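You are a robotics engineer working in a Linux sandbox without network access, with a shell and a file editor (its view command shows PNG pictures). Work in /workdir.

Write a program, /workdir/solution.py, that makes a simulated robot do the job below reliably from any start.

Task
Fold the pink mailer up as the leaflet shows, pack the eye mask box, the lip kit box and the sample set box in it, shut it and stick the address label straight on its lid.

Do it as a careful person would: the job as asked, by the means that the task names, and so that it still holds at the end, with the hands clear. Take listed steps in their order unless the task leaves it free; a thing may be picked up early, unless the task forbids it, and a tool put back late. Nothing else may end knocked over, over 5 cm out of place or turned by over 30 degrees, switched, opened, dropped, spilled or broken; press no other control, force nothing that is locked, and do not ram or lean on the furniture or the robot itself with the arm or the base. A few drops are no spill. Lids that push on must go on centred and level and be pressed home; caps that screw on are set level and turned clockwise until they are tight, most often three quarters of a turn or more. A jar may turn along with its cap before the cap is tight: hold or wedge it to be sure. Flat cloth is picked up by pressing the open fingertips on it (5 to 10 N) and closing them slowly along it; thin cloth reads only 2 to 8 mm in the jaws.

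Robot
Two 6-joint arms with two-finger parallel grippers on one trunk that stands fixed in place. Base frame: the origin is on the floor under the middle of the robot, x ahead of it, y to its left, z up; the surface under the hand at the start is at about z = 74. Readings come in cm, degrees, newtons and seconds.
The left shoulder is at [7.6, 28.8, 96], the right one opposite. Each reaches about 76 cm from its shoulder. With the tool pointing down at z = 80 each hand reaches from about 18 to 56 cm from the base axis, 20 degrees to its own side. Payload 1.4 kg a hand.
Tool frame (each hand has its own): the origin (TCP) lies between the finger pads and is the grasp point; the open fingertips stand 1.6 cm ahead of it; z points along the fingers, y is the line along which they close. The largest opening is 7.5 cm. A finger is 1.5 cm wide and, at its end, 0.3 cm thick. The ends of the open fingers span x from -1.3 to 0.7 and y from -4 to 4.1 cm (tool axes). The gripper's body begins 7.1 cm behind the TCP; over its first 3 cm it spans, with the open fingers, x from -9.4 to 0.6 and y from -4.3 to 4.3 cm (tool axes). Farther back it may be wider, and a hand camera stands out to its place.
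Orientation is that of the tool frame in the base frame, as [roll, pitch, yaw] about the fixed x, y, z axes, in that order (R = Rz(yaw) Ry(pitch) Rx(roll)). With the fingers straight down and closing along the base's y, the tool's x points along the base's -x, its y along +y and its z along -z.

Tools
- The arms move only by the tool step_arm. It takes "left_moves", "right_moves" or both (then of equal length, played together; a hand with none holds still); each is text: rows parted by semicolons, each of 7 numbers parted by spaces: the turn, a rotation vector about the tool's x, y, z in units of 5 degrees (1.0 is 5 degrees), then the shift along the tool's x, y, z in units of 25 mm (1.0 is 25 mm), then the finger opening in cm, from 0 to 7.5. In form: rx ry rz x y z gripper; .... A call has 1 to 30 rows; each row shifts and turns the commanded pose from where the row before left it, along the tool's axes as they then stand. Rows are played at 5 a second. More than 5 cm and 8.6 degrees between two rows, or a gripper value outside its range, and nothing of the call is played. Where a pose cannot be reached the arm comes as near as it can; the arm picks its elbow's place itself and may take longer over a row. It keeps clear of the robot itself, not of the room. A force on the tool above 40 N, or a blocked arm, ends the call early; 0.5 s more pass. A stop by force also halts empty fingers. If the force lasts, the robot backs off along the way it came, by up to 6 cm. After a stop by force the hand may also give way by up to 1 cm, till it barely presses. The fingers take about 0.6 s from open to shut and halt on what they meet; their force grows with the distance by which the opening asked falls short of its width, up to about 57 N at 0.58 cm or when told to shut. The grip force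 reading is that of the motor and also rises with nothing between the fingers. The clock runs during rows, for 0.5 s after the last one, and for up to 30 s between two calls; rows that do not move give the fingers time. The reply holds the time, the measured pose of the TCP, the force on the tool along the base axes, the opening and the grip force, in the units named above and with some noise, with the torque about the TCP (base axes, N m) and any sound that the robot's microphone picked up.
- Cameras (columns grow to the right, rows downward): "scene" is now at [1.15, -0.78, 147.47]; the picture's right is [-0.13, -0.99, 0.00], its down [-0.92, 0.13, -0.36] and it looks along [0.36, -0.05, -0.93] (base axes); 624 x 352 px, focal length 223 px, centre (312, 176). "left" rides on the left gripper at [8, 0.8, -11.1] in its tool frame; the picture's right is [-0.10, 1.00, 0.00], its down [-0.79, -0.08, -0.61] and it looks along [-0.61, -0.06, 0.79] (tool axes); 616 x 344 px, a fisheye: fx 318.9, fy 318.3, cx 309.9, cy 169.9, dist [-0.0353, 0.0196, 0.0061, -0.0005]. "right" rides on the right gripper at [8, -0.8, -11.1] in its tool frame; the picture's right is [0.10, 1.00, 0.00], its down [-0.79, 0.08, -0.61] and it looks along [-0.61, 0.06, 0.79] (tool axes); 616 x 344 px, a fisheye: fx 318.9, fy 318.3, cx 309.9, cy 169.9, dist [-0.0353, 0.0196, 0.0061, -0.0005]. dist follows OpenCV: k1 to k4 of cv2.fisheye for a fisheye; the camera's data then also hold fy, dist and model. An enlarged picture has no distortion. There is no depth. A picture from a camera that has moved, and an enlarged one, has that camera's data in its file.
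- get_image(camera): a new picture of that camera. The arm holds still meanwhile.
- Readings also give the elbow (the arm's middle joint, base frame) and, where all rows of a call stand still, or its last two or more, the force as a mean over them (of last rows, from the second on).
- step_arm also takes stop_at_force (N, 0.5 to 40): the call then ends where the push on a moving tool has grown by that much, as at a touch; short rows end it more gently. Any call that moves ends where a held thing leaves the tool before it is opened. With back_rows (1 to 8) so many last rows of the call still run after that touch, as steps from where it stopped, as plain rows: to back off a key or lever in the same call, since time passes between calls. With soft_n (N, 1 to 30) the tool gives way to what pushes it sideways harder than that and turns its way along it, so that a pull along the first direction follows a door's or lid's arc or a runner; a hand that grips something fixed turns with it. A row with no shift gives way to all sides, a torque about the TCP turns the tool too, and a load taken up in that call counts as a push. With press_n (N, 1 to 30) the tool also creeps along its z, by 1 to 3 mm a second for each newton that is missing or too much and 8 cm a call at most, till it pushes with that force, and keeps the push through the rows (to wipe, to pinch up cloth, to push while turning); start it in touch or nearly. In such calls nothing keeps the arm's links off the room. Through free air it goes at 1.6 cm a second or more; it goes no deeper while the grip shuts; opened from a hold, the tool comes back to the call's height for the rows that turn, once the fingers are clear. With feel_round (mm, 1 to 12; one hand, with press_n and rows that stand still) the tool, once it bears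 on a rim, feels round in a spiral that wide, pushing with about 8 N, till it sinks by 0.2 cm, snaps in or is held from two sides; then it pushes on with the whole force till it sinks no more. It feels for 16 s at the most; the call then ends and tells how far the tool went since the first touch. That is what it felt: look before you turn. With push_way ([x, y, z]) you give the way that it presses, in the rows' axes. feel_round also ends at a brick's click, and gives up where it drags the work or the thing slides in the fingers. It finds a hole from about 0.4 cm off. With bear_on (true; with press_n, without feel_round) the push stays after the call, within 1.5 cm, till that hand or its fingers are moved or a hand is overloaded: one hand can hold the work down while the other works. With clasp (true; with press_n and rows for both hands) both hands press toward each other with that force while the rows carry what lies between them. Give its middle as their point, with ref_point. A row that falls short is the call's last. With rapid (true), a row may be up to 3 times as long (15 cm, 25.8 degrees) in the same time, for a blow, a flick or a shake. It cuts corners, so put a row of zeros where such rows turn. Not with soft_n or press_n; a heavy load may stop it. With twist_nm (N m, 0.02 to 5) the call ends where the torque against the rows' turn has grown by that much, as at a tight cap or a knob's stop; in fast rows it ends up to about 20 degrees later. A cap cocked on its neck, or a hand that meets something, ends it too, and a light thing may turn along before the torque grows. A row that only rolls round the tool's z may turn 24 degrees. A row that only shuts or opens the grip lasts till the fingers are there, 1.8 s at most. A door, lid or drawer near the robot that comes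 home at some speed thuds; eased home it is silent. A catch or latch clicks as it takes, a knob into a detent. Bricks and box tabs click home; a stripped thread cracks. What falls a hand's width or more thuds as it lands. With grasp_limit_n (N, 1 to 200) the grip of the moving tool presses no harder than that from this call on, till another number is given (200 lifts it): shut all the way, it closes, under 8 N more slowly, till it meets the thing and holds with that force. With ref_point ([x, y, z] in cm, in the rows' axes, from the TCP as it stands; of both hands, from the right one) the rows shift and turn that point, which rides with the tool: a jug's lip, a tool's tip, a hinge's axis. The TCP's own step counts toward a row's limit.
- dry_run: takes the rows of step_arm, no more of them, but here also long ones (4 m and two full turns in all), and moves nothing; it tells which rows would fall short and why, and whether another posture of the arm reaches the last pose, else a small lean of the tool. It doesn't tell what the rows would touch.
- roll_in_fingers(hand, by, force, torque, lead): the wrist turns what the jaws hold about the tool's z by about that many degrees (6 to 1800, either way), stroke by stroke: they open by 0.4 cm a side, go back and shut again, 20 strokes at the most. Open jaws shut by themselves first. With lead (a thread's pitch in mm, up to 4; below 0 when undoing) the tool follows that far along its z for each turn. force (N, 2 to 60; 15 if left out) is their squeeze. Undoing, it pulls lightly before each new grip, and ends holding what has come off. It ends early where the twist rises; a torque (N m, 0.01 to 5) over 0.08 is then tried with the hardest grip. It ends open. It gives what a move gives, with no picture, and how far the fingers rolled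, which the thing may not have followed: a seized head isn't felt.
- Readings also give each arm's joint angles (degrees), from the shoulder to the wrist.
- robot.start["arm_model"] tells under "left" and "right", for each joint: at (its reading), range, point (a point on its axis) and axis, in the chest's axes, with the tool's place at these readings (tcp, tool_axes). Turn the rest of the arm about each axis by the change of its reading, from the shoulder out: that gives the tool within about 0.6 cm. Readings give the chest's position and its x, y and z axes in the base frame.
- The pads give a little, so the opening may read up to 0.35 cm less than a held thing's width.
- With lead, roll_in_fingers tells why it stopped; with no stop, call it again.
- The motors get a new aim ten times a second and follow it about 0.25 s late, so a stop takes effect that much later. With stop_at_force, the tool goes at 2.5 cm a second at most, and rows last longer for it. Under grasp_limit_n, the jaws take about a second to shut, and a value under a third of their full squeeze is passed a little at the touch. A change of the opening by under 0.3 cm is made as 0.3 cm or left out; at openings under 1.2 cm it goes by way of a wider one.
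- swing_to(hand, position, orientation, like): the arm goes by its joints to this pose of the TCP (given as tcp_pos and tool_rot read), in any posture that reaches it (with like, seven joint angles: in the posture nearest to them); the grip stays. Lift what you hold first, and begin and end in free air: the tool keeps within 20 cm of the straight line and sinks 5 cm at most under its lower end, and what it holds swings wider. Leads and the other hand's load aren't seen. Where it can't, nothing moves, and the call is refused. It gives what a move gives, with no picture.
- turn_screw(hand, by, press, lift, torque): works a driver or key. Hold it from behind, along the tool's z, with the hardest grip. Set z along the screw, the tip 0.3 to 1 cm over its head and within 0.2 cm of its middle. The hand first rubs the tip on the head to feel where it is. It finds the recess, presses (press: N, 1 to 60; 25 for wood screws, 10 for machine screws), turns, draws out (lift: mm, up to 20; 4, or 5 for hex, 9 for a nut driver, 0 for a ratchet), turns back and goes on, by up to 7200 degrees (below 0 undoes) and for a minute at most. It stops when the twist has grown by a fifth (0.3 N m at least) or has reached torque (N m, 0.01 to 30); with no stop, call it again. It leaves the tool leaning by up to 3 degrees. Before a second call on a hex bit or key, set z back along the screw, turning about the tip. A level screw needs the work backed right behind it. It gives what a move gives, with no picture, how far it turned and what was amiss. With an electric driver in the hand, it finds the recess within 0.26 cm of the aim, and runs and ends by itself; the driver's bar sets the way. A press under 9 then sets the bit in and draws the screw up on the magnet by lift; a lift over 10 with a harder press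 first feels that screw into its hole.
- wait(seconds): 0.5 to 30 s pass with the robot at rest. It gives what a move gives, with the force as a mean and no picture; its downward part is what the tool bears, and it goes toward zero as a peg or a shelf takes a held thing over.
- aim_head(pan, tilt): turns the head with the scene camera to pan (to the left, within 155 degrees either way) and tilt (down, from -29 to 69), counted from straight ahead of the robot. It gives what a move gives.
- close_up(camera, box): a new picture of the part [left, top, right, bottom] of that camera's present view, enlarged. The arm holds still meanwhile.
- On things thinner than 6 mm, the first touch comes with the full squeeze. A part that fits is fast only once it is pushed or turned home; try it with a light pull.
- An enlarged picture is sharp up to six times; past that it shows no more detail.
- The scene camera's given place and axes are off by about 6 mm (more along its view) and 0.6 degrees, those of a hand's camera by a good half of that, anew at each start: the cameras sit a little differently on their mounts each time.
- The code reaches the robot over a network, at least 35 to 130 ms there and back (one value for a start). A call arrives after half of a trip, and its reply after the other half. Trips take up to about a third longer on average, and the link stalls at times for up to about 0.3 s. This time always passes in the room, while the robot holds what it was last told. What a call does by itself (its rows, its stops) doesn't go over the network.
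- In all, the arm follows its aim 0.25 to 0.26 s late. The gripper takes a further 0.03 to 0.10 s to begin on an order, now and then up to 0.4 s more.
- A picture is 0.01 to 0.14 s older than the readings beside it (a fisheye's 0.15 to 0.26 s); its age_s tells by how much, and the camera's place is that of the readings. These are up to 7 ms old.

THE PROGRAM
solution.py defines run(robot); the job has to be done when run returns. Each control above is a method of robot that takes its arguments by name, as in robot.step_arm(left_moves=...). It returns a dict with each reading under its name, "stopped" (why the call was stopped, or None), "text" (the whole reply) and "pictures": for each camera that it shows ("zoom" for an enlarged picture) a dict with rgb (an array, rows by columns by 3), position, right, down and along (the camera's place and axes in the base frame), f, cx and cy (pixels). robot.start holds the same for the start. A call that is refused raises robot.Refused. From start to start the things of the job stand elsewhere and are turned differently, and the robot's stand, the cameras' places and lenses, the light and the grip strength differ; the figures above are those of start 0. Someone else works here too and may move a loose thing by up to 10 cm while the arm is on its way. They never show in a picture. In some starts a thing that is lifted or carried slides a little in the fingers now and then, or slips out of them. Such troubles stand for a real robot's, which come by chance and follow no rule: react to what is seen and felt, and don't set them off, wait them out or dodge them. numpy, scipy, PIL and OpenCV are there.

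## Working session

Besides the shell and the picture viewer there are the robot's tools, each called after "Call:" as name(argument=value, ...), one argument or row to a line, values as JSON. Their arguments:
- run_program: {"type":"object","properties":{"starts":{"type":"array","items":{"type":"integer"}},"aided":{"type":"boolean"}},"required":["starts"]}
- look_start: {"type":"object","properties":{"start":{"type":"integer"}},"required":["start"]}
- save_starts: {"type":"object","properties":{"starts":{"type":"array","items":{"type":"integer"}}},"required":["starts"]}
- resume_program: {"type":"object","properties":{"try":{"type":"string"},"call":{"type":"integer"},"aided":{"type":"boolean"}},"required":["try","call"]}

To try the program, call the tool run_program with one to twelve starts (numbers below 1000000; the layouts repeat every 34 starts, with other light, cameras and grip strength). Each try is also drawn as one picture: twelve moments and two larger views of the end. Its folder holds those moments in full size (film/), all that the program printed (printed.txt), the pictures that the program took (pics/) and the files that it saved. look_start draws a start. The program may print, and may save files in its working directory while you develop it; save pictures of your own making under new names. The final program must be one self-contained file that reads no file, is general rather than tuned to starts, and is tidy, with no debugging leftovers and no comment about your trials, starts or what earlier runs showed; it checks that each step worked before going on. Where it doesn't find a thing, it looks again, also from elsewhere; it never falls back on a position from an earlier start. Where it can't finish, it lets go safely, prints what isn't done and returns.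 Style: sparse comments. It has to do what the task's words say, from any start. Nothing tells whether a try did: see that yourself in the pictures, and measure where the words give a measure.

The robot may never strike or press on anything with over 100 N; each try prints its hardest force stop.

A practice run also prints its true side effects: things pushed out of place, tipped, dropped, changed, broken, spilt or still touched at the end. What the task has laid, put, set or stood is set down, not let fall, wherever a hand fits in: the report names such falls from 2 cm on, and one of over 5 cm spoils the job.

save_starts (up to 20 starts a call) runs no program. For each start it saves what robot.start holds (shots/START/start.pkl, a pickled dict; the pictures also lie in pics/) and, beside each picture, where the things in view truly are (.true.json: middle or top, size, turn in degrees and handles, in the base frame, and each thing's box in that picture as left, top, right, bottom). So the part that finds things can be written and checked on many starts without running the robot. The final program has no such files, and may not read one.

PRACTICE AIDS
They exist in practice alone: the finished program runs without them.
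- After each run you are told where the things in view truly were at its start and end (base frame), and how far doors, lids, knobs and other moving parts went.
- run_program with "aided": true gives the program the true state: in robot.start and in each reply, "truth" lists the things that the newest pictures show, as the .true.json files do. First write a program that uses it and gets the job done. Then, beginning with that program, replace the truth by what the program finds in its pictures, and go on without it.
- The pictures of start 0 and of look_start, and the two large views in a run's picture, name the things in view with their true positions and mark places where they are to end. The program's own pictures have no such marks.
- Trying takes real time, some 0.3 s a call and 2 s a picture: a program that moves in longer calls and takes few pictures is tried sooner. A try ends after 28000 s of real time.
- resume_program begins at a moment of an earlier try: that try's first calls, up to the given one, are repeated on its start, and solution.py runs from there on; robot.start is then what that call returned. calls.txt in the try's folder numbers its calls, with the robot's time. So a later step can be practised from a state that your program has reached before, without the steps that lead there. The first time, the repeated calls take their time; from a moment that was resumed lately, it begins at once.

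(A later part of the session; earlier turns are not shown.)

Call:
run_program(
  starts=[0,37,39,45,46,20,23,28,29,31,32,33],
  aided=true,
)

```text
start 0: the program ran to its end; ended at 557 s after 286 calls; force stops 0; side effects: none; picture: runs/095_start0/film.png
truly, at the start (base frame, cm): pink mailer middle [30.8, 7.3, 74.1], turned -103.0 degrees; eye mask box middle [32.4, -26.6, 74.8], turned 145.0 degrees; pink mailer inside top [31.2, 7.2, 74.3], turned -103.0 degrees; lip kit box middle [26.0, -43.5, 74.8], turned -168.0 degrees; sample set box middle [51.3, -22.8, 74.8], turned -83.0 degrees; address label middle [21.4, 38.8, 81.5], turned -83.0 degrees; pink mailer back wall middle [39.7, 5.3, 74.1], turned to -0.0 degrees (shut 90.0, open 0.0); pink mailer front wall middle [22.0, 9.2, 74.1], turned to 0.0 degrees (shut 90.0, open 0.0); pink mailer left outer wall middle [33.5, 19.5, 74.1], turned to -0.0 degrees (shut 90.0, open 0.0); pink mailer right outer wall middle [28.1, -4.9, 74.1], turned to -0.0 degrees (shut 90.0, open 0.0); pink mailer left back ear middle [42.1, 16.7, 74.1], turned to 0.0 degrees (shut 90.0, open 0.0); pink mailer right back ear middle [37.0, -6.0, 74.1], turned to 0.0 degrees (shut 90.0, open 0.0); pink mailer left front ear middle [24.7, 20.6, 74.1], turned to -0.0 degrees (shut 90.0, open 0.0); pink mailer left wall top middle [34.3, 22.9, 74.1], turned to 0.0 degrees (shut 90.0, open 0.0); pink mailer right front ear middle [19.6, -2.1, 74.1], turned to -0.0 degrees (shut 90.0, open 0.0); pink mailer lid middle [48.4, 3.4, 74.1], turned to -0.0 degrees (shut 90.0, open 0.0)
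truly, at the end (base frame, cm): address label middle [21.4, 38.8, 81.5], turned -83.0 degrees; label feeder middle [24.9, 39.2, 77.7], turned -83.0 degrees; pink mailer left wall top middle [41.1, 15.7, 80.5], turned to 81.9 degrees (shut 90.0, open 0.0); mailer leaflet middle [58.4, 41.2, 87.3], turned -90.0 degrees; pink mailer left outer wall middle [41.0, 16.1, 77.3], turned to 89.6 degrees (shut 90.0, open 0.0); pink mailer left inner wall middle [41.1, 15.4, 77.4], turned to 97.4 degrees (shut 90.0, open 0.0); pink mailer left lid wing middle [41.3, 14.4, 77.9], turned to 103.2 degrees (shut 90.0, open 0.0)
truly, parts that move: pink mailer back wall turns from 90 (shut) to 0 (open) degrees: -0 at the start, -1.2 to 136.8 on the way, 90.9 at the end; pink mailer front wall turns from 90 (shut) to 0 (open) degrees: 0 at the start, 0 to 89.5 on the way, 89.4 at the end; pink mailer left outer wall turns from 90 (shut) to 0 (open) degrees: -0 at the start, -0 to 90.4 on the way, 89.6 at the end; pink mailer right outer wall turns from 90 (shut) to 0 (open) degrees: -0 at the start, -3.2 to 90.4 on the way, 89.6 at the end; pink mailer left back ear turns from 90 (shut) to 0 (open) degrees: 0 at the start, -1.3 to 168 on the way, 89.5 at the end; pink mailer right back ear turns from 90 (shut) to 0 (open) degrees: 0 at the start, 0 to 145.5 on the way, 89.5 at the end; pink mailer left front ear turns from 90 (shut) to 0 (open) degrees: -0 at the start, -0 to 161.2 on the way, 89.5 at the end; pink mailer left wall top turns from 90 (shut) to 0 (open) degrees: 0 at the start, 0 to 92.6 on the way, 81.9 at the end
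FAILED stick_label Failed('the label could not be taken') call 285 ['drive:2466', 'stick_label:2377']

start 37: the program ran to its end; ended at 478 s after 245 calls; force stops 0; side effects: parcel right front ear is still touched; parcel right back ear is still touched; picture: runs/095_start37/film.png
truly, at the start (base frame, cm): pink mailer middle [41.5, 2.6, 74.1], turned 124.0 degrees; eye mask box middle [24.2, -31.2, 74.8], turned 8.0 degrees; pink mailer inside top [41.2, 2.4, 74.3], turned 124.0 degrees; lip kit box middle [45.0, -27.3, 74.8], turned -180.0 degrees; sample set box middle [55.2, -24.7, 74.8], turned -53.0 degrees; address label middle [29.7, 32.4, 81.5], turned -87.0 degrees; pink mailer left lid wing middle [32.3, -16.1, 74.1], turned to 0.0 degrees (shut 90.0, open 0.0); pink mailer left back ear middle [40.5, -12.0, 74.1], turned to 0.0 degrees (shut 90.0, open 0.0); pink mailer right back ear middle [27.7, 7.4, 74.1], turned to 0.0 degrees (shut 90.0, open 0.0); pink mailer right lid wing middle [20.7, 1.5, 74.1], turned to 0.0 degrees (shut 90.0, open 0.0); pink mailer right outer wall middle [34.6, 13.1, 74.1], turned to -0.0 degrees (shut 90.0, open 0.0); pink mailer right wall top middle [32.7, 16.0, 74.1], turned to 0.0 degrees (shut 90.0, open 0.0); pink mailer back wall middle [34.0, -2.4, 74.1], turned to -0.0 degrees (shut 90.0, open 0.0); pink mailer right inner wall middle [30.8, 18.8, 74.1], turned to 0.0 degrees (shut 90.0, open 0.0); pink mailer lid middle [26.5, -7.3, 74.1], turned to -0.0 degrees (shut 90.0, open 0.0); pink mailer tuck flap middle [19.4, -12.0, 74.1], turned to -0.0 degrees (shut 90.0, open 0.0)
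truly, at the end (base frame, cm): pink mailer middle [39.3, -12.1, 74.2], turned -87.0 degrees; eye mask box middle [31.0, -41.2, 74.8], turned -2.0 degrees; pink mailer inside top [39.7, -12.1, 74.3], turned -87.0 degrees; lip kit box middle [42.8, -40.8, 74.8], turned 179.0 degrees; sample set box middle [53.7, -41.2, 74.8], turned -1.0 degrees; address label middle [29.7, 32.4, 81.5], turned -87.0 degrees; pink mailer right front ear middle [36.5, -21.3, 77.2], turned to 90.1 degrees (shut 90.0, open 0.0); pink mailer right back ear middle [43.1, -20.9, 77.2], turned to 89.7 degrees (shut 90.0, open 0.0); pink mailer right outer wall middle [40.0, -24.6, 74.2], turned to 0.7 degrees (shut 90.0, open 0.0); pink mailer right wall top middle [40.2, -28.1, 74.2], turned to 0.9 degrees (shut 90.0, open 0.0); pink mailer front wall middle [33.4, -12.5, 77.3], turned to 90.1 degrees (shut 90.0, open 0.0); pink mailer right inner wall middle [40.3, -31.5, 74.4], turned to 0.9 degrees (shut 90.0, open 0.0); pink mailer back wall middle [45.3, -11.8, 77.3], turned to 88.4 degrees (shut 90.0, open 0.0); pink mailer right lid wing middle [46.7, -22.2, 86.2], turned to -11.9 degrees (shut 90.0, open 0.0); pink mailer lid middle [45.6, -11.8, 86.2], turned to -1.0 degrees (shut 90.0, open 0.0); pink mailer left back ear middle [42.1, -2.9, 77.3], turned to 89.5 degrees (shut 90.0, open 0.0)
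truly, parts that move: pink mailer left lid wing turns from 90 (shut) to 0 (open) degrees: 0 at the start, -1.3 to 0.3 on the way, -1.3 at the end; pink mailer left back ear turns from 90 (shut) to 0 (open) degrees: 0 at the start, -1.2 to 162.2 on the way, 89.5 at the end; pink mailer right back ear turns from 90 (shut) to 0 (open) degrees: 0 at the start, -1 to 159.1 on the way, 89.7 at the end; pink mailer right lid wing turns from 90 (shut) to 0 (open) degrees: 0 at the start, -25.1 to 0.2 on the way, -11.9 at the end; pink mailer right outer wall turns from 90 (shut) to 0 (open) degrees: -0 at the start, -4.1 to 1.5 on the way, 0.7 at the end; pink mailer right wall top turns from 90 (shut) to 0 (open) degrees: 0 at the start, 0 to 1.3 on the way, 0.9 at the end; pink mailer back wall turns from 90 (shut) to 0 (open) degrees: -0 at the start, -1 to 137.8 on the way, 88.4 at the end; pink mailer right inner wall turns from 90 (shut) to 0 (open) degrees: 0 at the start, 0 to 1.2 on the way, 0.9 at the end
FAILED left_side Failed('the left wall did not click home') call 244 ['drive:2466', 'left_side:1963']

start 39: the program ran to its end; ended at 616 s after 312 calls; force stops 0; side effects: none; picture: runs/095_start39/film.png
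truly, at the start (base frame, cm): pink mailer middle [33.0, -2.2, 74.1], turned -109.0 degrees; eye mask box middle [24.2, -36.3, 74.8], turned 22.0 degrees; pink mailer inside top [33.3, -2.3, 74.3], turned -109.0 degrees; lip kit box middle [36.4, -29.7, 74.8], turned -155.0 degrees; sample set box middle [53.1, -34.4, 74.8], turned -57.0 degrees; address label middle [30.9, 36.2, 81.5], turned -103.0 degrees; pink mailer left front ear middle [28.2, 11.7, 74.1], turned to -0.0 degrees (shut 90.0, open 0.0); pink mailer front wall middle [24.4, 0.7, 74.1], turned to 0.0 degrees (shut 90.0, open 0.0); pink mailer left outer wall middle [37.0, 9.7, 74.1], turned to -0.0 degrees (shut 90.0, open 0.0); pink mailer left wall top middle [38.1, 13.0, 74.1], turned to 0.0 degrees (shut 90.0, open 0.0); pink mailer right inner wall middle [26.7, -20.6, 74.1], turned to 0.0 degrees (shut 90.0, open 0.0); pink mailer left inner wall middle [39.2, 16.2, 74.1], turned to 0.0 degrees (shut 90.0, open 0.0); pink mailer right wall top middle [27.8, -17.3, 74.1], turned to 0.0 degrees (shut 90.0, open 0.0); pink mailer right back ear middle [37.7, -16.1, 74.1], turned to 0.0 degrees (shut 90.0, open 0.0); pink mailer left back ear middle [45.1, 6.0, 74.1], turned to 0.0 degrees (shut 90.0, open 0.0); pink mailer right front ear middle [20.8, -10.3, 74.1], turned to -0.0 degrees (shut 90.0, open 0.0)
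truly, at the end (base frame, cm): pink mailer middle [42.5, -2.3, 74.1], turned -97.0 degrees; address label middle [41.8, -4.3, 80.4], turned -97.0 degrees; label feeder middle [34.3, 35.3, 77.7], turned -103.0 degrees; mailer leaflet middle [58.3, 32.7, 87.3], turned -88.0 degrees; pink mailer right wall top middle [41.4, -11.3, 80.5], turned to 81.0 degrees (shut 90.0, open 0.0); pink mailer right outer wall middle [41.3, -11.6, 77.3], turned to 89.6 degrees (shut 90.0, open 0.0); pink mailer right inner wall middle [41.4, -10.9, 77.5], turned to 98.3 degrees (shut 90.0, open 0.0); pink mailer right lid wing middle [41.6, -9.9, 77.9], turned to 103.1 degrees (shut 90.0, open 0.0)
truly, parts that move: pink mailer left front ear turns from 90 (shut) to 0 (open) degrees: -0 at the start, -0 to 151.3 on the way, 89.5 at the end; pink mailer front wall turns from 90 (shut) to 0 (open) degrees: 0 at the start, 0 to 90.8 on the way, 89.4 at the end; pink mailer left outer wall turns from 90 (shut) to 0 (open) degrees: -0 at the start, -0 to 90.4 on the way, 89.6 at the end; pink mailer left wall top turns from 90 (shut) to 0 (open) degrees: 0 at the start, 0 to 95.6 on the way, 83.9 at the end; pink mailer right inner wall turns from 90 (shut) to 0 (open) degrees: 0 at the start, 0 to 108.4 on the way, 98.3 at the end; pink mailer left inner wall turns from 90 (shut) to 0 (open) degrees: 0 at the start, 0 to 110.4 on the way, 95.4 at the end; pink mailer right wall top turns from 90 (shut) to 0 (open) degrees: 0 at the start, 0 to 98.6 on the way, 81 at the end; pink mailer right back ear turns from 90 (shut) to 0 (open) degrees: 0 at the start, -1.8 to 165.2 on the way, 90 at the end
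DONE

start 45: the program ran to its end; ended at 627 s after 318 calls; force stops 0; side effects: none; picture: runs/095_start45/film.png
truly, at the start (base frame, cm): pink mailer middle [31.9, 8.5, 74.1], turned -102.0 degrees; eye mask box middle [34.5, -26.3, 74.8], turned 163.0 degrees; pink mailer inside top [32.3, 8.5, 74.3], turned -102.0 degrees; lip kit box middle [38.7, -14.8, 74.8], turned -117.0 degrees; sample set box middle [58.4, -19.6, 74.8], turned -55.0 degrees; address label middle [25.1, 46.1, 81.5], turned -114.0 degrees; pink mailer right inner wall middle [27.8, -10.4, 74.1], turned to 0.0 degrees (shut 90.0, open 0.0); pink mailer right wall top middle [28.5, -7.1, 74.1], turned to 0.0 degrees (shut 90.0, open 0.0); pink mailer front wall middle [23.1, 10.4, 74.1], turned to 0.0 degrees (shut 90.0, open 0.0); pink mailer right outer wall middle [29.3, -3.7, 74.1], turned to -0.0 degrees (shut 90.0, open 0.0); pink mailer left outer wall middle [34.5, 20.8, 74.1], turned to -0.0 degrees (shut 90.0, open 0.0); pink mailer left front ear middle [25.6, 21.8, 74.1], turned to -0.0 degrees (shut 90.0, open 0.0); pink mailer right back ear middle [38.2, -4.7, 74.1], turned to 0.0 degrees (shut 90.0, open 0.0); pink mailer back wall middle [40.8, 6.6, 74.1], turned to -0.0 degrees (shut 90.0, open 0.0); pink mailer left wall top middle [35.3, 24.2, 74.1], turned to 0.0 degrees (shut 90.0, open 0.0); pink mailer left back ear middle [43.1, 18.0, 74.1], turned to 0.0 degrees (shut 90.0, open 0.0)
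truly, at the end (base frame, cm): pink mailer middle [46.6, -0.4, 74.1], turned -99.0 degrees; address label middle [46.2, -2.5, 80.4], turned -99.0 degrees; label feeder middle [28.4, 44.6, 77.7], turned -114.0 degrees; mailer leaflet middle [56.1, 46.1, 87.3], turned -93.0 degrees; pink mailer right wall top middle [45.2, -9.3, 80.5], turned to 80.7 degrees (shut 90.0, open 0.0)
truly, parts that move: pink mailer right inner wall turns from 90 (shut) to 0 (open) degrees: 0 at the start, 0 to 109.9 on the way, 98.6 at the end; pink mailer right wall top turns from 90 (shut) to 0 (open) degrees: 0 at the start, 0 to 98.5 on the way, 80.7 at the end; pink mailer front wall turns from 90 (shut) to 0 (open) degrees: 0 at the start, 0 to 89.5 on the way, 89.4 at the end; pink mailer right outer wall turns from 90 (shut) to 0 (open) degrees: -0 at the start, -1.1 to 90.4 on the way, 89.6 at the end; pink mailer left outer wall turns from 90 (shut) to 0 (open) degrees: -0 at the start, -0 to 90.4 on the way, 90.4 at the end; pink mailer left front ear turns from 90 (shut) to 0 (open) degrees: -0 at the start, -0 to 147.4 on the way, 89.9 at the end; pink mailer right back ear turns from 90 (shut) to 0 (open) degrees: 0 at the start, -0.7 to 148 on the way, 89.5 at the end; pink mailer back wall turns from 90 (shut) to 0 (open) degrees: -0 at the start, -1 to 137.7 on the way, 90.9 at the end
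DONE

start 46: the program ran to its end; ended at 594 s after 294 calls; force stops 0; side effects: none; picture: runs/095_start46/film.png
truly, at the start (base frame, cm): pink mailer middle [38.6, 5.5, 74.1], turned -127.0 degrees; eye mask box middle [31.8, -35.0, 74.8], turned -57.0 degrees; pink mailer inside top [38.9, 5.2, 74.3], turned -127.0 degrees; lip kit box middle [45.5, -26.2, 74.8], turned 126.0 degrees; sample set box middle [32.3, -23.3, 74.8], turned -89.0 degrees; address label middle [23.9, 45.1, 81.5], turned -78.0 degrees; pink mailer front wall middle [31.4, 10.9, 74.1], turned to 0.0 degrees (shut 90.0, open 0.0); pink mailer right back ear middle [38.7, -9.2, 74.1], turned to 0.0 degrees (shut 90.0, open 0.0); pink mailer left front ear middle [38.5, 20.1, 74.1], turned to -0.0 degrees (shut 90.0, open 0.0); pink mailer right lid wing middle [46.7, -13.8, 74.1], turned to 0.0 degrees (shut 90.0, open 0.0); pink mailer right inner wall middle [26.9, -10.0, 74.1], turned to 0.0 degrees (shut 90.0, open 0.0); pink mailer right wall top middle [29.0, -7.3, 74.1], turned to 0.0 degrees (shut 90.0, open 0.0); pink mailer right front ear middle [24.5, 1.5, 74.1], turned to -0.0 degrees (shut 90.0, open 0.0); pink mailer right outer wall middle [31.1, -4.5, 74.1], turned to -0.0 degrees (shut 90.0, open 0.0); pink mailer left outer wall middle [46.1, 15.5, 74.1], turned to -0.0 degrees (shut 90.0, open 0.0); pink mailer left wall top middle [48.2, 18.2, 74.1], turned to 0.0 degrees (shut 90.0, open 0.0)
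truly, at the end (base frame, cm): pink mailer middle [47.5, 0.3, 74.1], turned -96.0 degrees; pink mailer inside top [47.9, 0.2, 74.3], turned -96.0 degrees; address label middle [47.2, -1.9, 80.4], turned -96.0 degrees; label feeder middle [27.3, 45.8, 77.7], turned -78.0 degrees; mailer leaflet middle [53.8, 51.1, 87.3], turned -88.0 degrees; pink mailer right wall top middle [46.5, -8.7, 80.5], turned to 81.1 degrees (shut 90.0, open 0.0)
truly, parts that move: pink mailer front wall turns from 90 (shut) to 0 (open) degrees: 0 at the start, 0 to 89.6 on the way, 89.4 at the end; pink mailer right back ear turns from 90 (shut) to 0 (open) degrees: 0 at the start, -0.5 to 149.1 on the way, 89.5 at the end; pink mailer left front ear turns from 90 (shut) to 0 (open) degrees: -0 at the start, -0 to 163.7 on the way, 89.5 at the end; pink mailer right lid wing turns from 90 (shut) to 0 (open) degrees: 0 at the start, -26.4 to 172 on the way, 103.1 at the end; pink mailer right inner wall turns from 90 (shut) to 0 (open) degrees: 0 at the start, 0 to 104.6 on the way, 98.2 at the end; pink mailer right wall top turns from 90 (shut) to 0 (open) degrees: 0 at the start, 0 to 99.2 on the way, 81.1 at the end; pink mailer right front ear turns from 90 (shut) to 0 (open) degrees: -0 at the start, -0 to 172 on the way, 89.5 at the end; pink mailer right outer wall turns from 90 (shut) to 0 (open) degrees: -0 at the start, -5 to 90.4 on the way, 89.6 at the end
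DONE

start 20: the program ran to its end; ended at 580 s after 285 calls; force stops 0; side effects: none; picture: runs/095_start20/film.png
truly, at the start (base frame, cm): pink mailer middle [41.3, 9.6, 74.1], turned -104.0 degrees; eye mask box middle [49.4, -19.9, 74.8], turned -33.0 degrees; pink mailer inside top [41.7, 9.5, 74.3], turned -104.0 degrees; lip kit box middle [38.2, -42.9, 74.8], turned -147.0 degrees; sample set box middle [53.9, -28.7, 74.8], turned 179.0 degrees; address label middle [47.1, 39.1, 81.5], turned -87.0 degrees; label feeder middle [50.6, 39.2, 77.7], turned -87.0 degrees; pink mailer left front ear middle [35.5, 23.1, 74.1], turned to -0.0 degrees (shut 90.0, open 0.0); pink mailer left inner wall middle [46.0, 28.5, 74.1], turned to 0.0 degrees (shut 90.0, open 0.0); pink mailer left wall top middle [45.2, 25.1, 74.1], turned to 0.0 degrees (shut 90.0, open 0.0); pink mailer left outer wall middle [44.3, 21.8, 74.1], turned to -0.0 degrees (shut 90.0, open 0.0); pink mailer front wall middle [32.6, 11.8, 74.1], turned to 0.0 degrees (shut 90.0, open 0.0); pink mailer left back ear middle [52.8, 18.7, 74.1], turned to 0.0 degrees (shut 90.0, open 0.0)
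truly, at the end (base frame, cm): pink mailer middle [43.6, 6.6, 74.1], turned -80.0 degrees; address label middle [43.6, 5.0, 80.4], turned -81.0 degrees; label feeder middle [50.6, 39.2, 77.7], turned -87.0 degrees; pink mailer left wall top middle [42.1, 15.5, 80.5], turned to 83.0 degrees (shut 90.0, open 0.0); pink mailer left front ear middle [38.8, 14.9, 77.2], turned to 89.5 degrees (shut 90.0, open 0.0); pink mailer left outer wall middle [42.0, 15.8, 77.3], turned to 89.6 degrees (shut 90.0, open 0.0); pink mailer left inner wall middle [42.2, 15.1, 77.4], turned to 96.3 degrees (shut 90.0, open 0.0); pink mailer left lid wing middle [42.4, 14.2, 77.9], turned to 103.1 degrees (shut 90.0, open 0.0)
truly, parts that move: pink mailer left front ear turns from 90 (shut) to 0 (open) degrees: -0 at the start, -0 to 146.9 on the way, 89.5 at the end; pink mailer left inner wall turns from 90 (shut) to 0 (open) degrees: 0 at the start, 0 to 107.5 on the way, 96.3 at the end; pink mailer left wall top turns from 90 (shut) to 0 (open) degrees: 0 at the start, 0 to 98.5 on the way, 83 at the end; pink mailer left outer wall turns from 90 (shut) to 0 (open) degrees: -0 at the start, -0 to 90.4 on the way, 89.6 at the end; pink mailer front wall turns from 90 (shut) to 0 (open) degrees: 0 at the start, 0 to 89.4 on the way, 89.4 at the end; pink mailer left back ear turns from 90 (shut) to 0 (open) degrees: 0 at the start, -1.2 to 164.4 on the way, 89.5 at the end; pink mailer right front ear turns from 90 (shut) to 0 (open) degrees: -0 at the start, -0 to 172 on the way, 89.5 at the end; pink mailer right wall top turns from 90 (shut) to 0 (open) degrees: 0 at the start, 0 to 99.2 on the way, 80.9 at the end
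DONE

start 23: the program ran to its end; ended at 629 s after 306 calls; force stops 0; side effects: none; picture: runs/095_start23/film.png
truly, at the start (base frame, cm): pink mailer middle [39.8, 2.9, 74.1], turned -83.0 degrees; eye mask box middle [34.4, -30.7, 74.8], turned -110.0 degrees; pink mailer inside top [40.2, 3.0, 74.3], turned -83.0 degrees; lip kit box middle [35.4, -44.8, 74.8], turned -157.0 degrees; sample set box middle [49.5, -29.1, 74.8], turned 48.0 degrees; address label middle [29.6, 33.4, 81.5], turned -54.0 degrees; pink mailer right inner wall middle [42.2, -16.3, 74.1], turned to 0.0 degrees (shut 90.0, open 0.0); pink mailer right front ear middle [32.4, -9.7, 74.1], turned to -0.0 degrees (shut 90.0, open 0.0); pink mailer right wall top middle [41.8, -12.9, 74.1], turned to 0.0 degrees (shut 90.0, open 0.0); pink mailer right outer wall middle [41.4, -9.5, 74.1], turned to -0.0 degrees (shut 90.0, open 0.0); pink mailer front wall middle [30.8, 1.8, 74.1], turned to 0.0 degrees (shut 90.0, open 0.0); pink mailer left front ear middle [29.4, 13.3, 74.1], turned to -0.0 degrees (shut 90.0, open 0.0); pink mailer left outer wall middle [38.2, 15.3, 74.1], turned to -0.0 degrees (shut 90.0, open 0.0); pink mailer right back ear middle [50.1, -7.4, 74.1], turned to 0.0 degrees (shut 90.0, open 0.0); pink mailer left wall top middle [37.7, 18.8, 74.1], turned to 0.0 degrees (shut 90.0, open 0.0); pink mailer left inner wall middle [37.3, 22.2, 74.1], turned to 0.0 degrees (shut 90.0, open 0.0)
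truly, at the end (base frame, cm): pink mailer middle [43.0, 6.7, 74.1], turned -83.0 degrees; address label middle [43.3, 4.8, 80.4], turned -84.0 degrees; label feeder middle [32.5, 35.5, 77.7], turned -54.0 degrees; mailer leaflet middle [57.7, 40.3, 87.3], turned -88.0 degrees; pink mailer left wall top middle [42.0, 15.6, 80.5], turned to 82.2 degrees (shut 90.0, open 0.0); pink mailer left front ear middle [38.7, 15.2, 77.2], turned to 89.6 degrees (shut 90.0, open 0.0); pink mailer left outer wall middle [41.9, 15.9, 77.3], turned to 89.6 degrees (shut 90.0, open 0.0); pink mailer left inner wall middle [42.0, 15.2, 77.4], turned to 97.1 degrees (shut 90.0, open 0.0); pink mailer left lid wing middle [42.2, 14.3, 78.0], turned to 103.1 degrees (shut 90.0, open 0.0); pink mailer lid middle [43.0, 6.7, 80.3], turned to 90.8 degrees (shut 90.0, open 0.0); pink mailer front wall middle [37.1, 6.0, 77.3], turned to 89.2 degrees (shut 90.0, open 0.0); pink mailer tuck flap middle [37.4, 6.0, 77.3], turned to 88.8 degrees (shut 90.0, open 0.0)
truly, parts that move: pink mailer right inner wall turns from 90 (shut) to 0 (open) degrees: 0 at the start, 0 to 108.9 on the way, 98.7 at the end; pink mailer right front ear turns from 90 (shut) to 0 (open) degrees: -0 at the start, -0 to 171.6 on the way, 89.5 at the end; pink mailer right wall top turns from 90 (shut) to 0 (open) degrees: 0 at the start, 0 to 99 on the way, 80.6 at the end; pink mailer right outer wall turns from 90 (shut) to 0 (open) degrees: -0 at the start, -2.5 to 90.4 on the way, 89.6 at the end; pink mailer front wall turns from 90 (shut) to 0 (open) degrees: 0 at the start, 0 to 91.3 on the way, 89.2 at the end; pink mailer left front ear turns from 90 (shut) to 0 (open) degrees: -0 at the start, -0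 to 166.2 on the way, 89.6 at the end; pink mailer left outer wall turns from 90 (shut) to 0 (open) degrees: -0 at the start, -0 to 90.6 on the way, 89.6 at the end; pink mailer right back ear turns from 90 (shut) to 0 (open) degrees: 0 at the start, 0 to 137.3 on the way, 89.5 at the end
DONE

start 28: the program ran to its end; ended at 471 s after 274 calls; force stops 3, the hardest at 160 N; side effects: parcel right front ear is still touched; parcel right back ear is still touched; picture: runs/095_start28/film.png
truly, at the start (base frame, cm): pink mailer middle [37.3, -2.6, 74.1], turned -146.0 degrees; eye mask box middle [25.1, -34.1, 74.8], turned 165.0 degrees; pink mailer inside top [37.5, -3.0, 74.3], turned -146.0 degrees; lip kit box middle [43.0, -38.0, 74.8], turned -53.0 degrees; sample set box middle [34.6, -33.6, 74.8], turned -89.0 degrees; address label middle [27.3, 39.9, 81.5], turned -120.0 degrees; pink mailer right front ear middle [22.6, -1.7, 74.1], turned to -0.0 degrees (shut 90.0, open 0.0); pink mailer front wall middle [32.2, 4.9, 74.1], turned to 0.0 degrees (shut 90.0, open 0.0); pink mailer right lid wing middle [38.5, -23.5, 74.1], turned to 0.0 degrees (shut 90.0, open 0.0); pink mailer right back ear middle [32.6, -16.5, 74.1], turned to 0.0 degrees (shut 90.0, open 0.0); pink mailer right outer wall middle [26.9, -9.6, 74.1], turned to -0.0 degrees (shut 90.0, open 0.0); pink mailer right wall top middle [24.0, -11.5, 74.1], turned to 0.0 degrees (shut 90.0, open 0.0); pink mailer right inner wall middle [21.1, -13.5, 74.1], turned to 0.0 degrees (shut 90.0, open 0.0); pink mailer left front ear middle [41.9, 11.2, 74.1], turned to -0.0 degrees (shut 90.0, open 0.0); pink mailer lid middle [47.3, -17.5, 74.1], turned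 to -0.0 degrees (shut 90.0, open 0.0); pink mailer back wall middle [42.3, -10.2, 74.1], turned to -0.0 degrees (shut 90.0, open 0.0)
truly, at the end (base frame, cm): pink mailer middle [38.6, -9.8, 74.2], turned -87.0 degrees; eye mask box middle [30.6, -34.9, 74.8], turned 151.0 degrees; pink mailer inside top [39.0, -9.8, 74.3], turned -87.0 degrees; lip kit box middle [52.3, -43.3, 74.8], turned -10.0 degrees; sample set box middle [54.5, -38.2, 74.8], turned -179.0 degrees; address label middle [27.3, 39.9, 81.5], turned -120.0 degrees; pink mailer right front ear middle [35.8, -19.0, 77.2], turned to 89.1 degrees (shut 90.0, open 0.0); pink mailer right back ear middle [42.6, -18.7, 77.3], turned to 89.2 degrees (shut 90.0, open 0.0); pink mailer right outer wall middle [39.3, -22.3, 74.2], turned to 0.7 degrees (shut 90.0, open 0.0); pink mailer right wall top middle [39.5, -25.8, 74.2], turned to 0.7 degrees (shut 90.0, open 0.0); pink mailer front wall middle [32.7, -10.1, 77.3], turned to 89.5 degrees (shut 90.0, open 0.0); pink mailer right inner wall middle [39.7, -29.2, 74.4], turned to 0.6 degrees (shut 90.0, open 0.0); pink mailer back wall middle [44.8, -9.5, 77.3], turned to 86.1 degrees (shut 90.0, open 0.0); pink mailer right lid wing middle [46.3, -19.9, 86.2], turned to -7.8 degrees (shut 90.0, open 0.0); pink mailer lid middle [45.4, -9.5, 86.2], turned to -0.9 degrees (shut 90.0, open 0.0); pink mailer left back ear middle [41.6, -0.6, 77.3], turned to 88.6 degrees (shut 90.0, open 0.0)
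truly, parts that move: pink mailer right front ear turns from 90 (shut) to 0 (open) degrees: -0 at the start, -0 to 172 on the way, 89.1 at the end; pink mailer front wall turns from 90 (shut) to 0 (open) degrees: 0 at the start, 0 to 89.9 on the way, 89.5 at the end; pink mailer right lid wing turns from 90 (shut) to 0 (open) degrees: 0 at the start, -18.7 to 0.2 on the way, -7.8 at the end; pink mailer right back ear turns from 90 (shut) to 0 (open) degrees: 0 at the start, -0.2 to 149.9 on the way, 89.2 at the end; pink mailer right outer wall turns from 90 (shut) to 0 (open) degrees: -0 at the start, -2.3 to 0.8 on the way, 0.7 at the end; pink mailer right wall top turns from 90 (shut) to 0 (open) degrees: 0 at the start, 0 to 1 on the way, 0.7 at the end; pink mailer right inner wall turns from 90 (shut) to 0 (open) degrees: 0 at the start, 0 to 0.8 on the way, 0.6 at the end; pink mailer left front ear turns from 90 (shut) to 0 (open) degrees: -0 at the start, -0 to 143 on the way, 79.7 at the end
FAILED left_side Failed('the left wall did not click home') call 273 ['drive:2466', 'left_side:1963']

start 29: the program ran to its end; ended at 388 s after 217 calls; force stops 0; side effects: parcel right front ear is still touched; parcel right back ear is still touched; picture: runs/095_start29/film.png
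truly, at the start (base frame, cm): pink mailer middle [28.2, 21.7, 74.1], turned -104.0 degrees; eye mask box middle [25.2, -15.1, 74.8], turned -15.0 degrees; pink mailer inside top [28.6, 21.6, 74.3], turned -104.0 degrees; lip kit box middle [52.2, -25.3, 74.8], turned 41.0 degrees; sample set box middle [41.1, -11.9, 74.8], turned -42.0 degrees; address label middle [28.1, 56.1, 81.5], turned -119.0 degrees; pink mailer right inner wall middle [23.4, 2.9, 74.1], turned to 0.0 degrees (shut 90.0, open 0.0); pink mailer back wall middle [37.0, 19.4, 74.1], turned to -0.0 degrees (shut 90.0, open 0.0); pink mailer right wall top middle [24.3, 6.2, 74.1], turned to 0.0 degrees (shut 90.0, open 0.0); pink mailer right outer wall middle [25.1, 9.6, 74.1], turned to -0.0 degrees (shut 90.0, open 0.0); pink mailer left back ear middle [39.7, 30.7, 74.1], turned to 0.0 degrees (shut 90.0, open 0.0); pink mailer left outer wall middle [31.3, 33.8, 74.1], turned to -0.0 degrees (shut 90.0, open 0.0); pink mailer right back ear middle [34.0, 8.2, 74.1], turned to 0.0 degrees (shut 90.0, open 0.0); pink mailer front wall middle [19.4, 23.9, 74.1], turned to 0.0 degrees (shut 90.0, open 0.0); pink mailer left wall top middle [32.1, 37.2, 74.1], turned to 0.0 degrees (shut 90.0, open 0.0); pink mailer lid middle [45.6, 17.3, 74.1], turned to -0.0 degrees (shut 90.0, open 0.0)
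truly, at the end (base frame, cm): pink mailer middle [37.8, -4.3, 74.2], turned -88.0 degrees; eye mask box middle [41.1, -32.9, 74.8], turned -1.0 degrees; pink mailer inside top [38.2, -4.3, 74.3], turned -88.0 degrees; lip kit box middle [28.5, -32.4, 74.8], turned -1.0 degrees; sample set box middle [51.4, -33.0, 74.8], turned 0.0 degrees; address label middle [28.1, 56.1, 81.5], turned -119.0 degrees; pink mailer right front ear middle [34.8, -13.5, 77.2], turned to 88.6 degrees (shut 90.0, open 0.0); pink mailer right back ear middle [41.6, -13.2, 77.3], turned to 88.7 degrees (shut 90.0, open 0.0); pink mailer right outer wall middle [38.2, -16.8, 74.2], turned to 0.7 degrees (shut 90.0, open 0.0); pink mailer right wall top middle [38.3, -20.3, 74.2], turned to 1.0 degrees (shut 90.0, open 0.0); pink mailer right inner wall middle [38.4, -23.7, 74.3], turned to 0.9 degrees (shut 90.0, open 0.0); pink mailer front wall middle [31.9, -4.5, 77.3], turned to 89.3 degrees (shut 90.0, open 0.0); pink mailer back wall middle [43.9, -4.1, 77.4], turned to 86.1 degrees (shut 90.0, open 0.0); pink mailer right lid wing middle [45.3, -14.6, 86.2], turned to -7.1 degrees (shut 90.0, open 0.0); pink mailer lid middle [44.6, -4.1, 86.2], turned to -0.9 degrees (shut 90.0, open 0.0); pink mailer left back ear middle [41.0, 4.9, 77.4], turned to 87.3 degrees (shut 90.0, open 0.0)
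truly, parts that move: pink mailer right inner wall turns from 90 (shut) to 0 (open) degrees: 0 at the start, 0 to 1 on the way, 0.9 at the end; pink mailer back wall turns from 90 (shut) to 0 (open) degrees: -0 at the start, -0.8 to 137.4 on the way, 86.1 at the end; pink mailer right wall top turns from 90 (shut) to 0 (open) degrees: 0 at the start, 0 to 1.3 on the way, 1 at the end; pink mailer right outer wall turns from 90 (shut) to 0 (open) degrees: -0 at the start, -3.6 to 1 on the way, 0.7 at the end; pink mailer left back ear turns from 90 (shut) to 0 (open) degrees: 0 at the start, -1.2 to 158.9 on the way, 87.3 at the end; pink mailer left outer wall turns from 90 (shut) to 0 (open) degrees: -0 at the start, -1.5 to 16.9 on the way, -0 at the end; pink mailer right back ear turns from 90 (shut) to 0 (open) degrees: 0 at the start, -0.3 to 144 on the way, 88.7 at the end; pink mailer front wall turns from 90 (shut) to 0 (open) degrees: 0 at the start, 0 to 89.7 on the way, 89.3 at the end
FAILED left_side Failed('the left wall did not click home') call 216 ['drive:2466', 'left_side:1963']

start 31: the program ran to its end; ended at 437 s after 229 calls; force stops 0; side effects: parcel right front ear is still touched; picture: runs/095_start31/film.png
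truly, at the start (base frame, cm): pink mailer middle [32.4, -6.9, 74.1], turned -84.0 degrees; eye mask box middle [27.3, -35.6, 74.8], turned -41.0 degrees; pink mailer inside top [32.8, -6.9, 74.3], turned -84.0 degrees; lip kit box middle [55.2, -40.9, 74.8], turned -113.0 degrees; sample set box middle [58.7, -26.2, 74.8], turned 40.0 degrees; address label middle [28.3, 40.9, 81.5], turned -98.0 degrees; pink mailer left front ear middle [22.4, 3.7, 74.1], turned to -0.0 degrees (shut 90.0, open 0.0); pink mailer left outer wall middle [31.2, 5.5, 74.1], turned to -0.0 degrees (shut 90.0, open 0.0); pink mailer left wall top middle [30.8, 9.0, 74.1], turned to 0.0 degrees (shut 90.0, open 0.0); pink mailer left inner wall middle [30.5, 12.4, 74.1], turned to 0.0 degrees (shut 90.0, open 0.0); pink mailer front wall middle [23.5, -7.8, 74.1], turned to 0.0 degrees (shut 90.0, open 0.0); pink mailer right inner wall middle [34.4, -26.3, 74.1], turned to 0.0 degrees (shut 90.0, open 0.0); pink mailer right wall top middle [34.0, -22.8, 74.1], turned to 0.0 degrees (shut 90.0, open 0.0); pink mailer left back ear middle [40.1, 5.5, 74.1], turned to 0.0 degrees (shut 90.0, open 0.0); pink mailer right front ear middle [24.7, -19.4, 74.1], turned to -0.0 degrees (shut 90.0, open 0.0); pink mailer right outer wall middle [33.7, -19.4, 74.1], turned to -0.0 degrees (shut 90.0, open 0.0)
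truly, at the end (base frame, cm): pink mailer middle [39.2, -12.5, 74.1], turned -94.0 degrees; eye mask box middle [51.0, -40.4, 74.8], turned 0.0 degrees; pink mailer inside top [39.6, -12.5, 74.3], turned -94.0 degrees; lip kit box middle [38.5, -39.9, 74.8], turned -180.0 degrees; sample set box middle [29.5, -47.5, 74.8], turned 0.0 degrees; address label middle [28.3, 40.9, 81.5], turned -98.0 degrees; pink mailer right front ear middle [35.4, -20.9, 77.1], turned to 96.2 degrees (shut 90.0, open 0.0); pink mailer right outer wall middle [38.3, -24.9, 74.2], turned to 0.0 degrees (shut 90.0, open 0.0); pink mailer right back ear middle [43.8, -22.0, 78.1], turned to 85.0 degrees (shut 90.0, open 0.0); pink mailer right wall top middle [38.1, -28.4, 74.2], turned to 1.0 degrees (shut 90.0, open 0.0); pink mailer front wall middle [33.5, -12.0, 77.3], turned to 92.1 degrees (shut 90.0, open 0.0); pink mailer right inner wall middle [37.8, -31.8, 74.3], turned to 0.9 degrees (shut 90.0, open 0.0); pink mailer back wall middle [46.7, -13.0, 76.9], turned to 59.1 degrees (shut 90.0, open 0.0); pink mailer right lid wing middle [50.9, -23.8, 84.3], turned to -9.3 degrees (shut 90.0, open 0.0); pink mailer lid middle [51.3, -13.3, 84.5], turned to -0.6 degrees (shut 90.0, open 0.0); pink mailer left back ear middle [45.2, -3.0, 78.0], turned to 70.4 degrees (shut 90.0, open 0.0)
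truly, parts that move: pink mailer left front ear turns from 90 (shut) to 0 (open) degrees: -0 at the start, -1.4 to 1.4 on the way, -1.3 at the end; pink mailer left outer wall turns from 90 (shut) to 0 (open) degrees: -0 at the start, -0 to 1.7 on the way, -0 at the end; pink mailer left wall top turns from 90 (shut) to 0 (open) degrees: 0 at the start, 0 to 1.1 on the way, 0.9 at the end; pink mailer left inner wall turns from 90 (shut) to 0 (open) degrees: 0 at the start, 0 to 0.7 on the way, 0.7 at the end; pink mailer front wall turns from 90 (shut) to 0 (open) degrees: 0 at the start, 0 to 92.1 on the way, 92.1 at the end; pink mailer right inner wall turns from 90 (shut) to 0 (open) degrees: 0 at the start, 0 to 1.1 on the way, 0.9 at the end; pink mailer right wall top turns from 90 (shut) to 0 (open) degrees: 0 at the start, 0 to 1.3 on the way, 1 at the end; pink mailer left back ear turns from 90 (shut) to 0 (open) degrees: 0 at the start, -1.1 to 119.2 on the way, 70.4 at the end
FAILED left_side Failed('the left hand cannot reach [ 24.  42. 110.]') call 228 ['take_stock:1649', 'release:1617', 'move:395', 'plan:300']

start 32: the program ran to its end; ended at 604 s after 296 calls; force stops 0; side effects: none; picture: runs/095_start32/film.png
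truly, at the start (base frame, cm): pink mailer middle [38.5, -10.3, 74.1], turned 4.0 degrees; eye mask box middle [30.5, -40.9, 74.8], turned 5.0 degrees; pink mailer inside top [38.5, -9.9, 74.3], turned 4.0 degrees; lip kit box middle [49.1, -29.9, 74.8], turned -54.0 degrees; sample set box middle [35.2, -30.5, 74.8], turned 167.0 degrees; address label middle [31.6, 38.2, 81.5], turned -90.0 degrees; pink mailer left back ear middle [26.3, -2.2, 74.1], turned to 0.0 degrees (shut 90.0, open 0.0); pink mailer left lid wing middle [26.7, 6.9, 74.1], turned to 0.0 degrees (shut 90.0, open 0.0); pink mailer back wall middle [37.9, -1.3, 74.1], turned to -0.0 degrees (shut 90.0, open 0.0); pink mailer lid middle [37.2, 7.6, 74.1], turned to -0.0 degrees (shut 90.0, open 0.0); pink mailer left outer wall middle [26.0, -11.2, 74.1], turned to -0.0 degrees (shut 90.0, open 0.0); pink mailer left wall top middle [22.6, -11.4, 74.1], turned to 0.0 degrees (shut 90.0, open 0.0); pink mailer left inner wall middle [19.1, -11.7, 74.1], turned to 0.0 degrees (shut 90.0, open 0.0); pink mailer tuck flap middle [36.6, 16.1, 74.1], turned to -0.0 degrees (shut 90.0, open 0.0); pink mailer left front ear middle [27.5, -20.0, 74.1], turned to -0.0 degrees (shut 90.0, open 0.0); pink mailer right lid wing middle [47.7, 8.4, 74.1], turned to 0.0 degrees (shut 90.0, open 0.0)
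truly, at the end (base frame, cm): pink mailer middle [43.3, 6.1, 74.1], turned -80.0 degrees; address label middle [44.1, 4.8, 80.4], turned -79.0 degrees; label feeder middle [35.1, 38.2, 77.7], turned -90.0 degrees; pink mailer left wall top middle [41.7, 14.9, 80.5], turned to 83.0 degrees (shut 90.0, open 0.0); mailer leaflet middle [58.5, 41.1, 87.3], turned -90.0 degrees; pink mailer left front ear middle [38.5, 14.4, 77.2], turned to 89.5 degrees (shut 90.0, open 0.0); pink mailer left outer wall middle [41.7, 15.3, 77.3], turned to 89.6 degrees (shut 90.0, open 0.0); pink mailer left inner wall middle [41.8, 14.6, 77.4], turned to 96.3 degrees (shut 90.0, open 0.0); pink mailer left lid wing middle [42.1, 13.6, 77.9], turned to 103.1 degrees (shut 90.0, open 0.0)
truly, parts that move: pink mailer left back ear turns from 90 (shut) to 0 (open) degrees: 0 at the start, -0.7 to 163.2 on the way, 89.5 at the end; pink mailer left lid wing turns from 90 (shut) to 0 (open) degrees: 0 at the start, -1.3 to 172 on the way, 103.1 at the end; pink mailer back wall turns from 90 (shut) to 0 (open) degrees: -0 at the start, -1.2 to 136.7 on the way, 90.9 at the end; pink mailer lid turns from 90 (shut) to 0 (open) degrees: -0 at the start, -2.6 to 91.4 on the way, 91.4 at the end; pink mailer left outer wall turns from 90 (shut) to 0 (open) degrees: -0 at the start, -0 to 90.4 on the way, 89.6 at the end; pink mailer left wall top turns from 90 (shut) to 0 (open) degrees: 0 at the start, 0 to 99.1 on the way, 83 at the end; pink mailer left inner wall turns from 90 (shut) to 0 (open) degrees: 0 at the start, 0 to 104.5 on the way, 96.3 at the end; pink mailer tuck flap turns from 90 (shut) to 0 (open) degrees: -0 at the start, -0 to 111.3 on the way, 88.1 at the end
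DONE

start 33: the program ran to its end; ended at 610 s after 307 calls; force stops 0; side effects: none; picture: runs/095_start33/film.png
truly, at the start (base frame, cm): pink mailer middle [36.3, 11.3, 74.1], turned -106.0 degrees; eye mask box middle [59.8, -13.4, 74.8], turned -96.0 degrees; pink mailer inside top [36.7, 11.2, 74.3], turned -106.0 degrees; lip kit box middle [27.4, -38.9, 74.8], turned -107.0 degrees; sample set box middle [32.1, -27.4, 74.8], turned 175.0 degrees; address label middle [29.3, 39.5, 81.5], turned -58.0 degrees; pink mailer right inner wall middle [30.9, -7.3, 74.1], turned to 0.0 degrees (shut 90.0, open 0.0); pink mailer right wall top middle [31.8, -4.0, 74.1], turned to 0.0 degrees (shut 90.0, open 0.0); pink mailer right outer wall middle [32.8, -0.7, 74.1], turned to -0.0 degrees (shut 90.0, open 0.0); pink mailer right back ear middle [41.6, -2.3, 74.1], turned to 0.0 degrees (shut 90.0, open 0.0); pink mailer front wall middle [27.7, 13.9, 74.1], turned to 0.0 degrees (shut 90.0, open 0.0); pink mailer right front ear middle [24.5, 2.7, 74.1], turned to -0.0 degrees (shut 90.0, open 0.0); pink mailer left front ear middle [31.0, 25.0, 74.1], turned to -0.0 degrees (shut 90.0, open 0.0); pink mailer left outer wall middle [39.8, 23.3, 74.1], turned to -0.0 degrees (shut 90.0, open 0.0); pink mailer right lid wing middle [50.7, -3.8, 74.1], turned to 0.0 degrees (shut 90.0, open 0.0); pink mailer back wall middle [45.0, 8.8, 74.1], turned to -0.0 degrees (shut 90.0, open 0.0)
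truly, at the end (base frame, cm): pink mailer middle [43.2, 6.4, 74.1], turned -79.0 degrees; address label middle [43.7, 4.5, 80.4], turned -78.0 degrees; label feeder middle [32.3, 41.3, 77.7], turned -58.0 degrees; pink mailer left wall top middle [41.4, 15.2, 80.5], turned to 84.6 degrees (shut 90.0, open 0.0); mailer leaflet middle [58.9, 45.2, 87.3], turned -95.0 degrees; pink mailer left outer wall middle [41.3, 15.6, 77.3], turned to 89.6 degrees (shut 90.0, open 0.0); pink mailer left inner wall middle [41.5, 14.9, 77.4], turned to 94.7 degrees (shut 90.0, open 0.0); pink mailer left lid wing middle [41.7, 13.9, 77.9], turned to 103.1 degrees (shut 90.0, open 0.0)
truly, parts that move: pink mailer right inner wall turns from 90 (shut) to 0 (open) degrees: 0 at the start, 0 to 108.7 on the way, 96.4 at the end; pink mailer right wall top turns from 90 (shut) to 0 (open) degrees: 0 at the start, 0 to 99.5 on the way, 82.9 at the end; pink mailer right outer wall turns from 90 (shut) to 0 (open) degrees: -0 at the start, -2.1 to 90.4 on the way, 89.6 at the end; pink mailer right back ear turns from 90 (shut) to 0 (open) degrees: 0 at the start, -0.9 to 149.6 on the way, 89.5 at the end; pink mailer front wall turns from 90 (shut) to 0 (open) degrees: 0 at the start, 0 to 89.5 on the way, 89.4 at the end; pink mailer right front ear turns from 90 (shut) to 0 (open) degrees: -0 at the start, -0 to 172 on the way, 89.5 at the end; pink mailer left front ear turns from 90 (shut) to 0 (open) degrees: -0 at the start, -0 to 150.9 on the way, 89.5 at the end; pink mailer left outer wall turns from 90 (shut) to 0 (open) degrees: -0 at the start, -0 to 90.4 on the way, 89.6 at the end
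DONE
```

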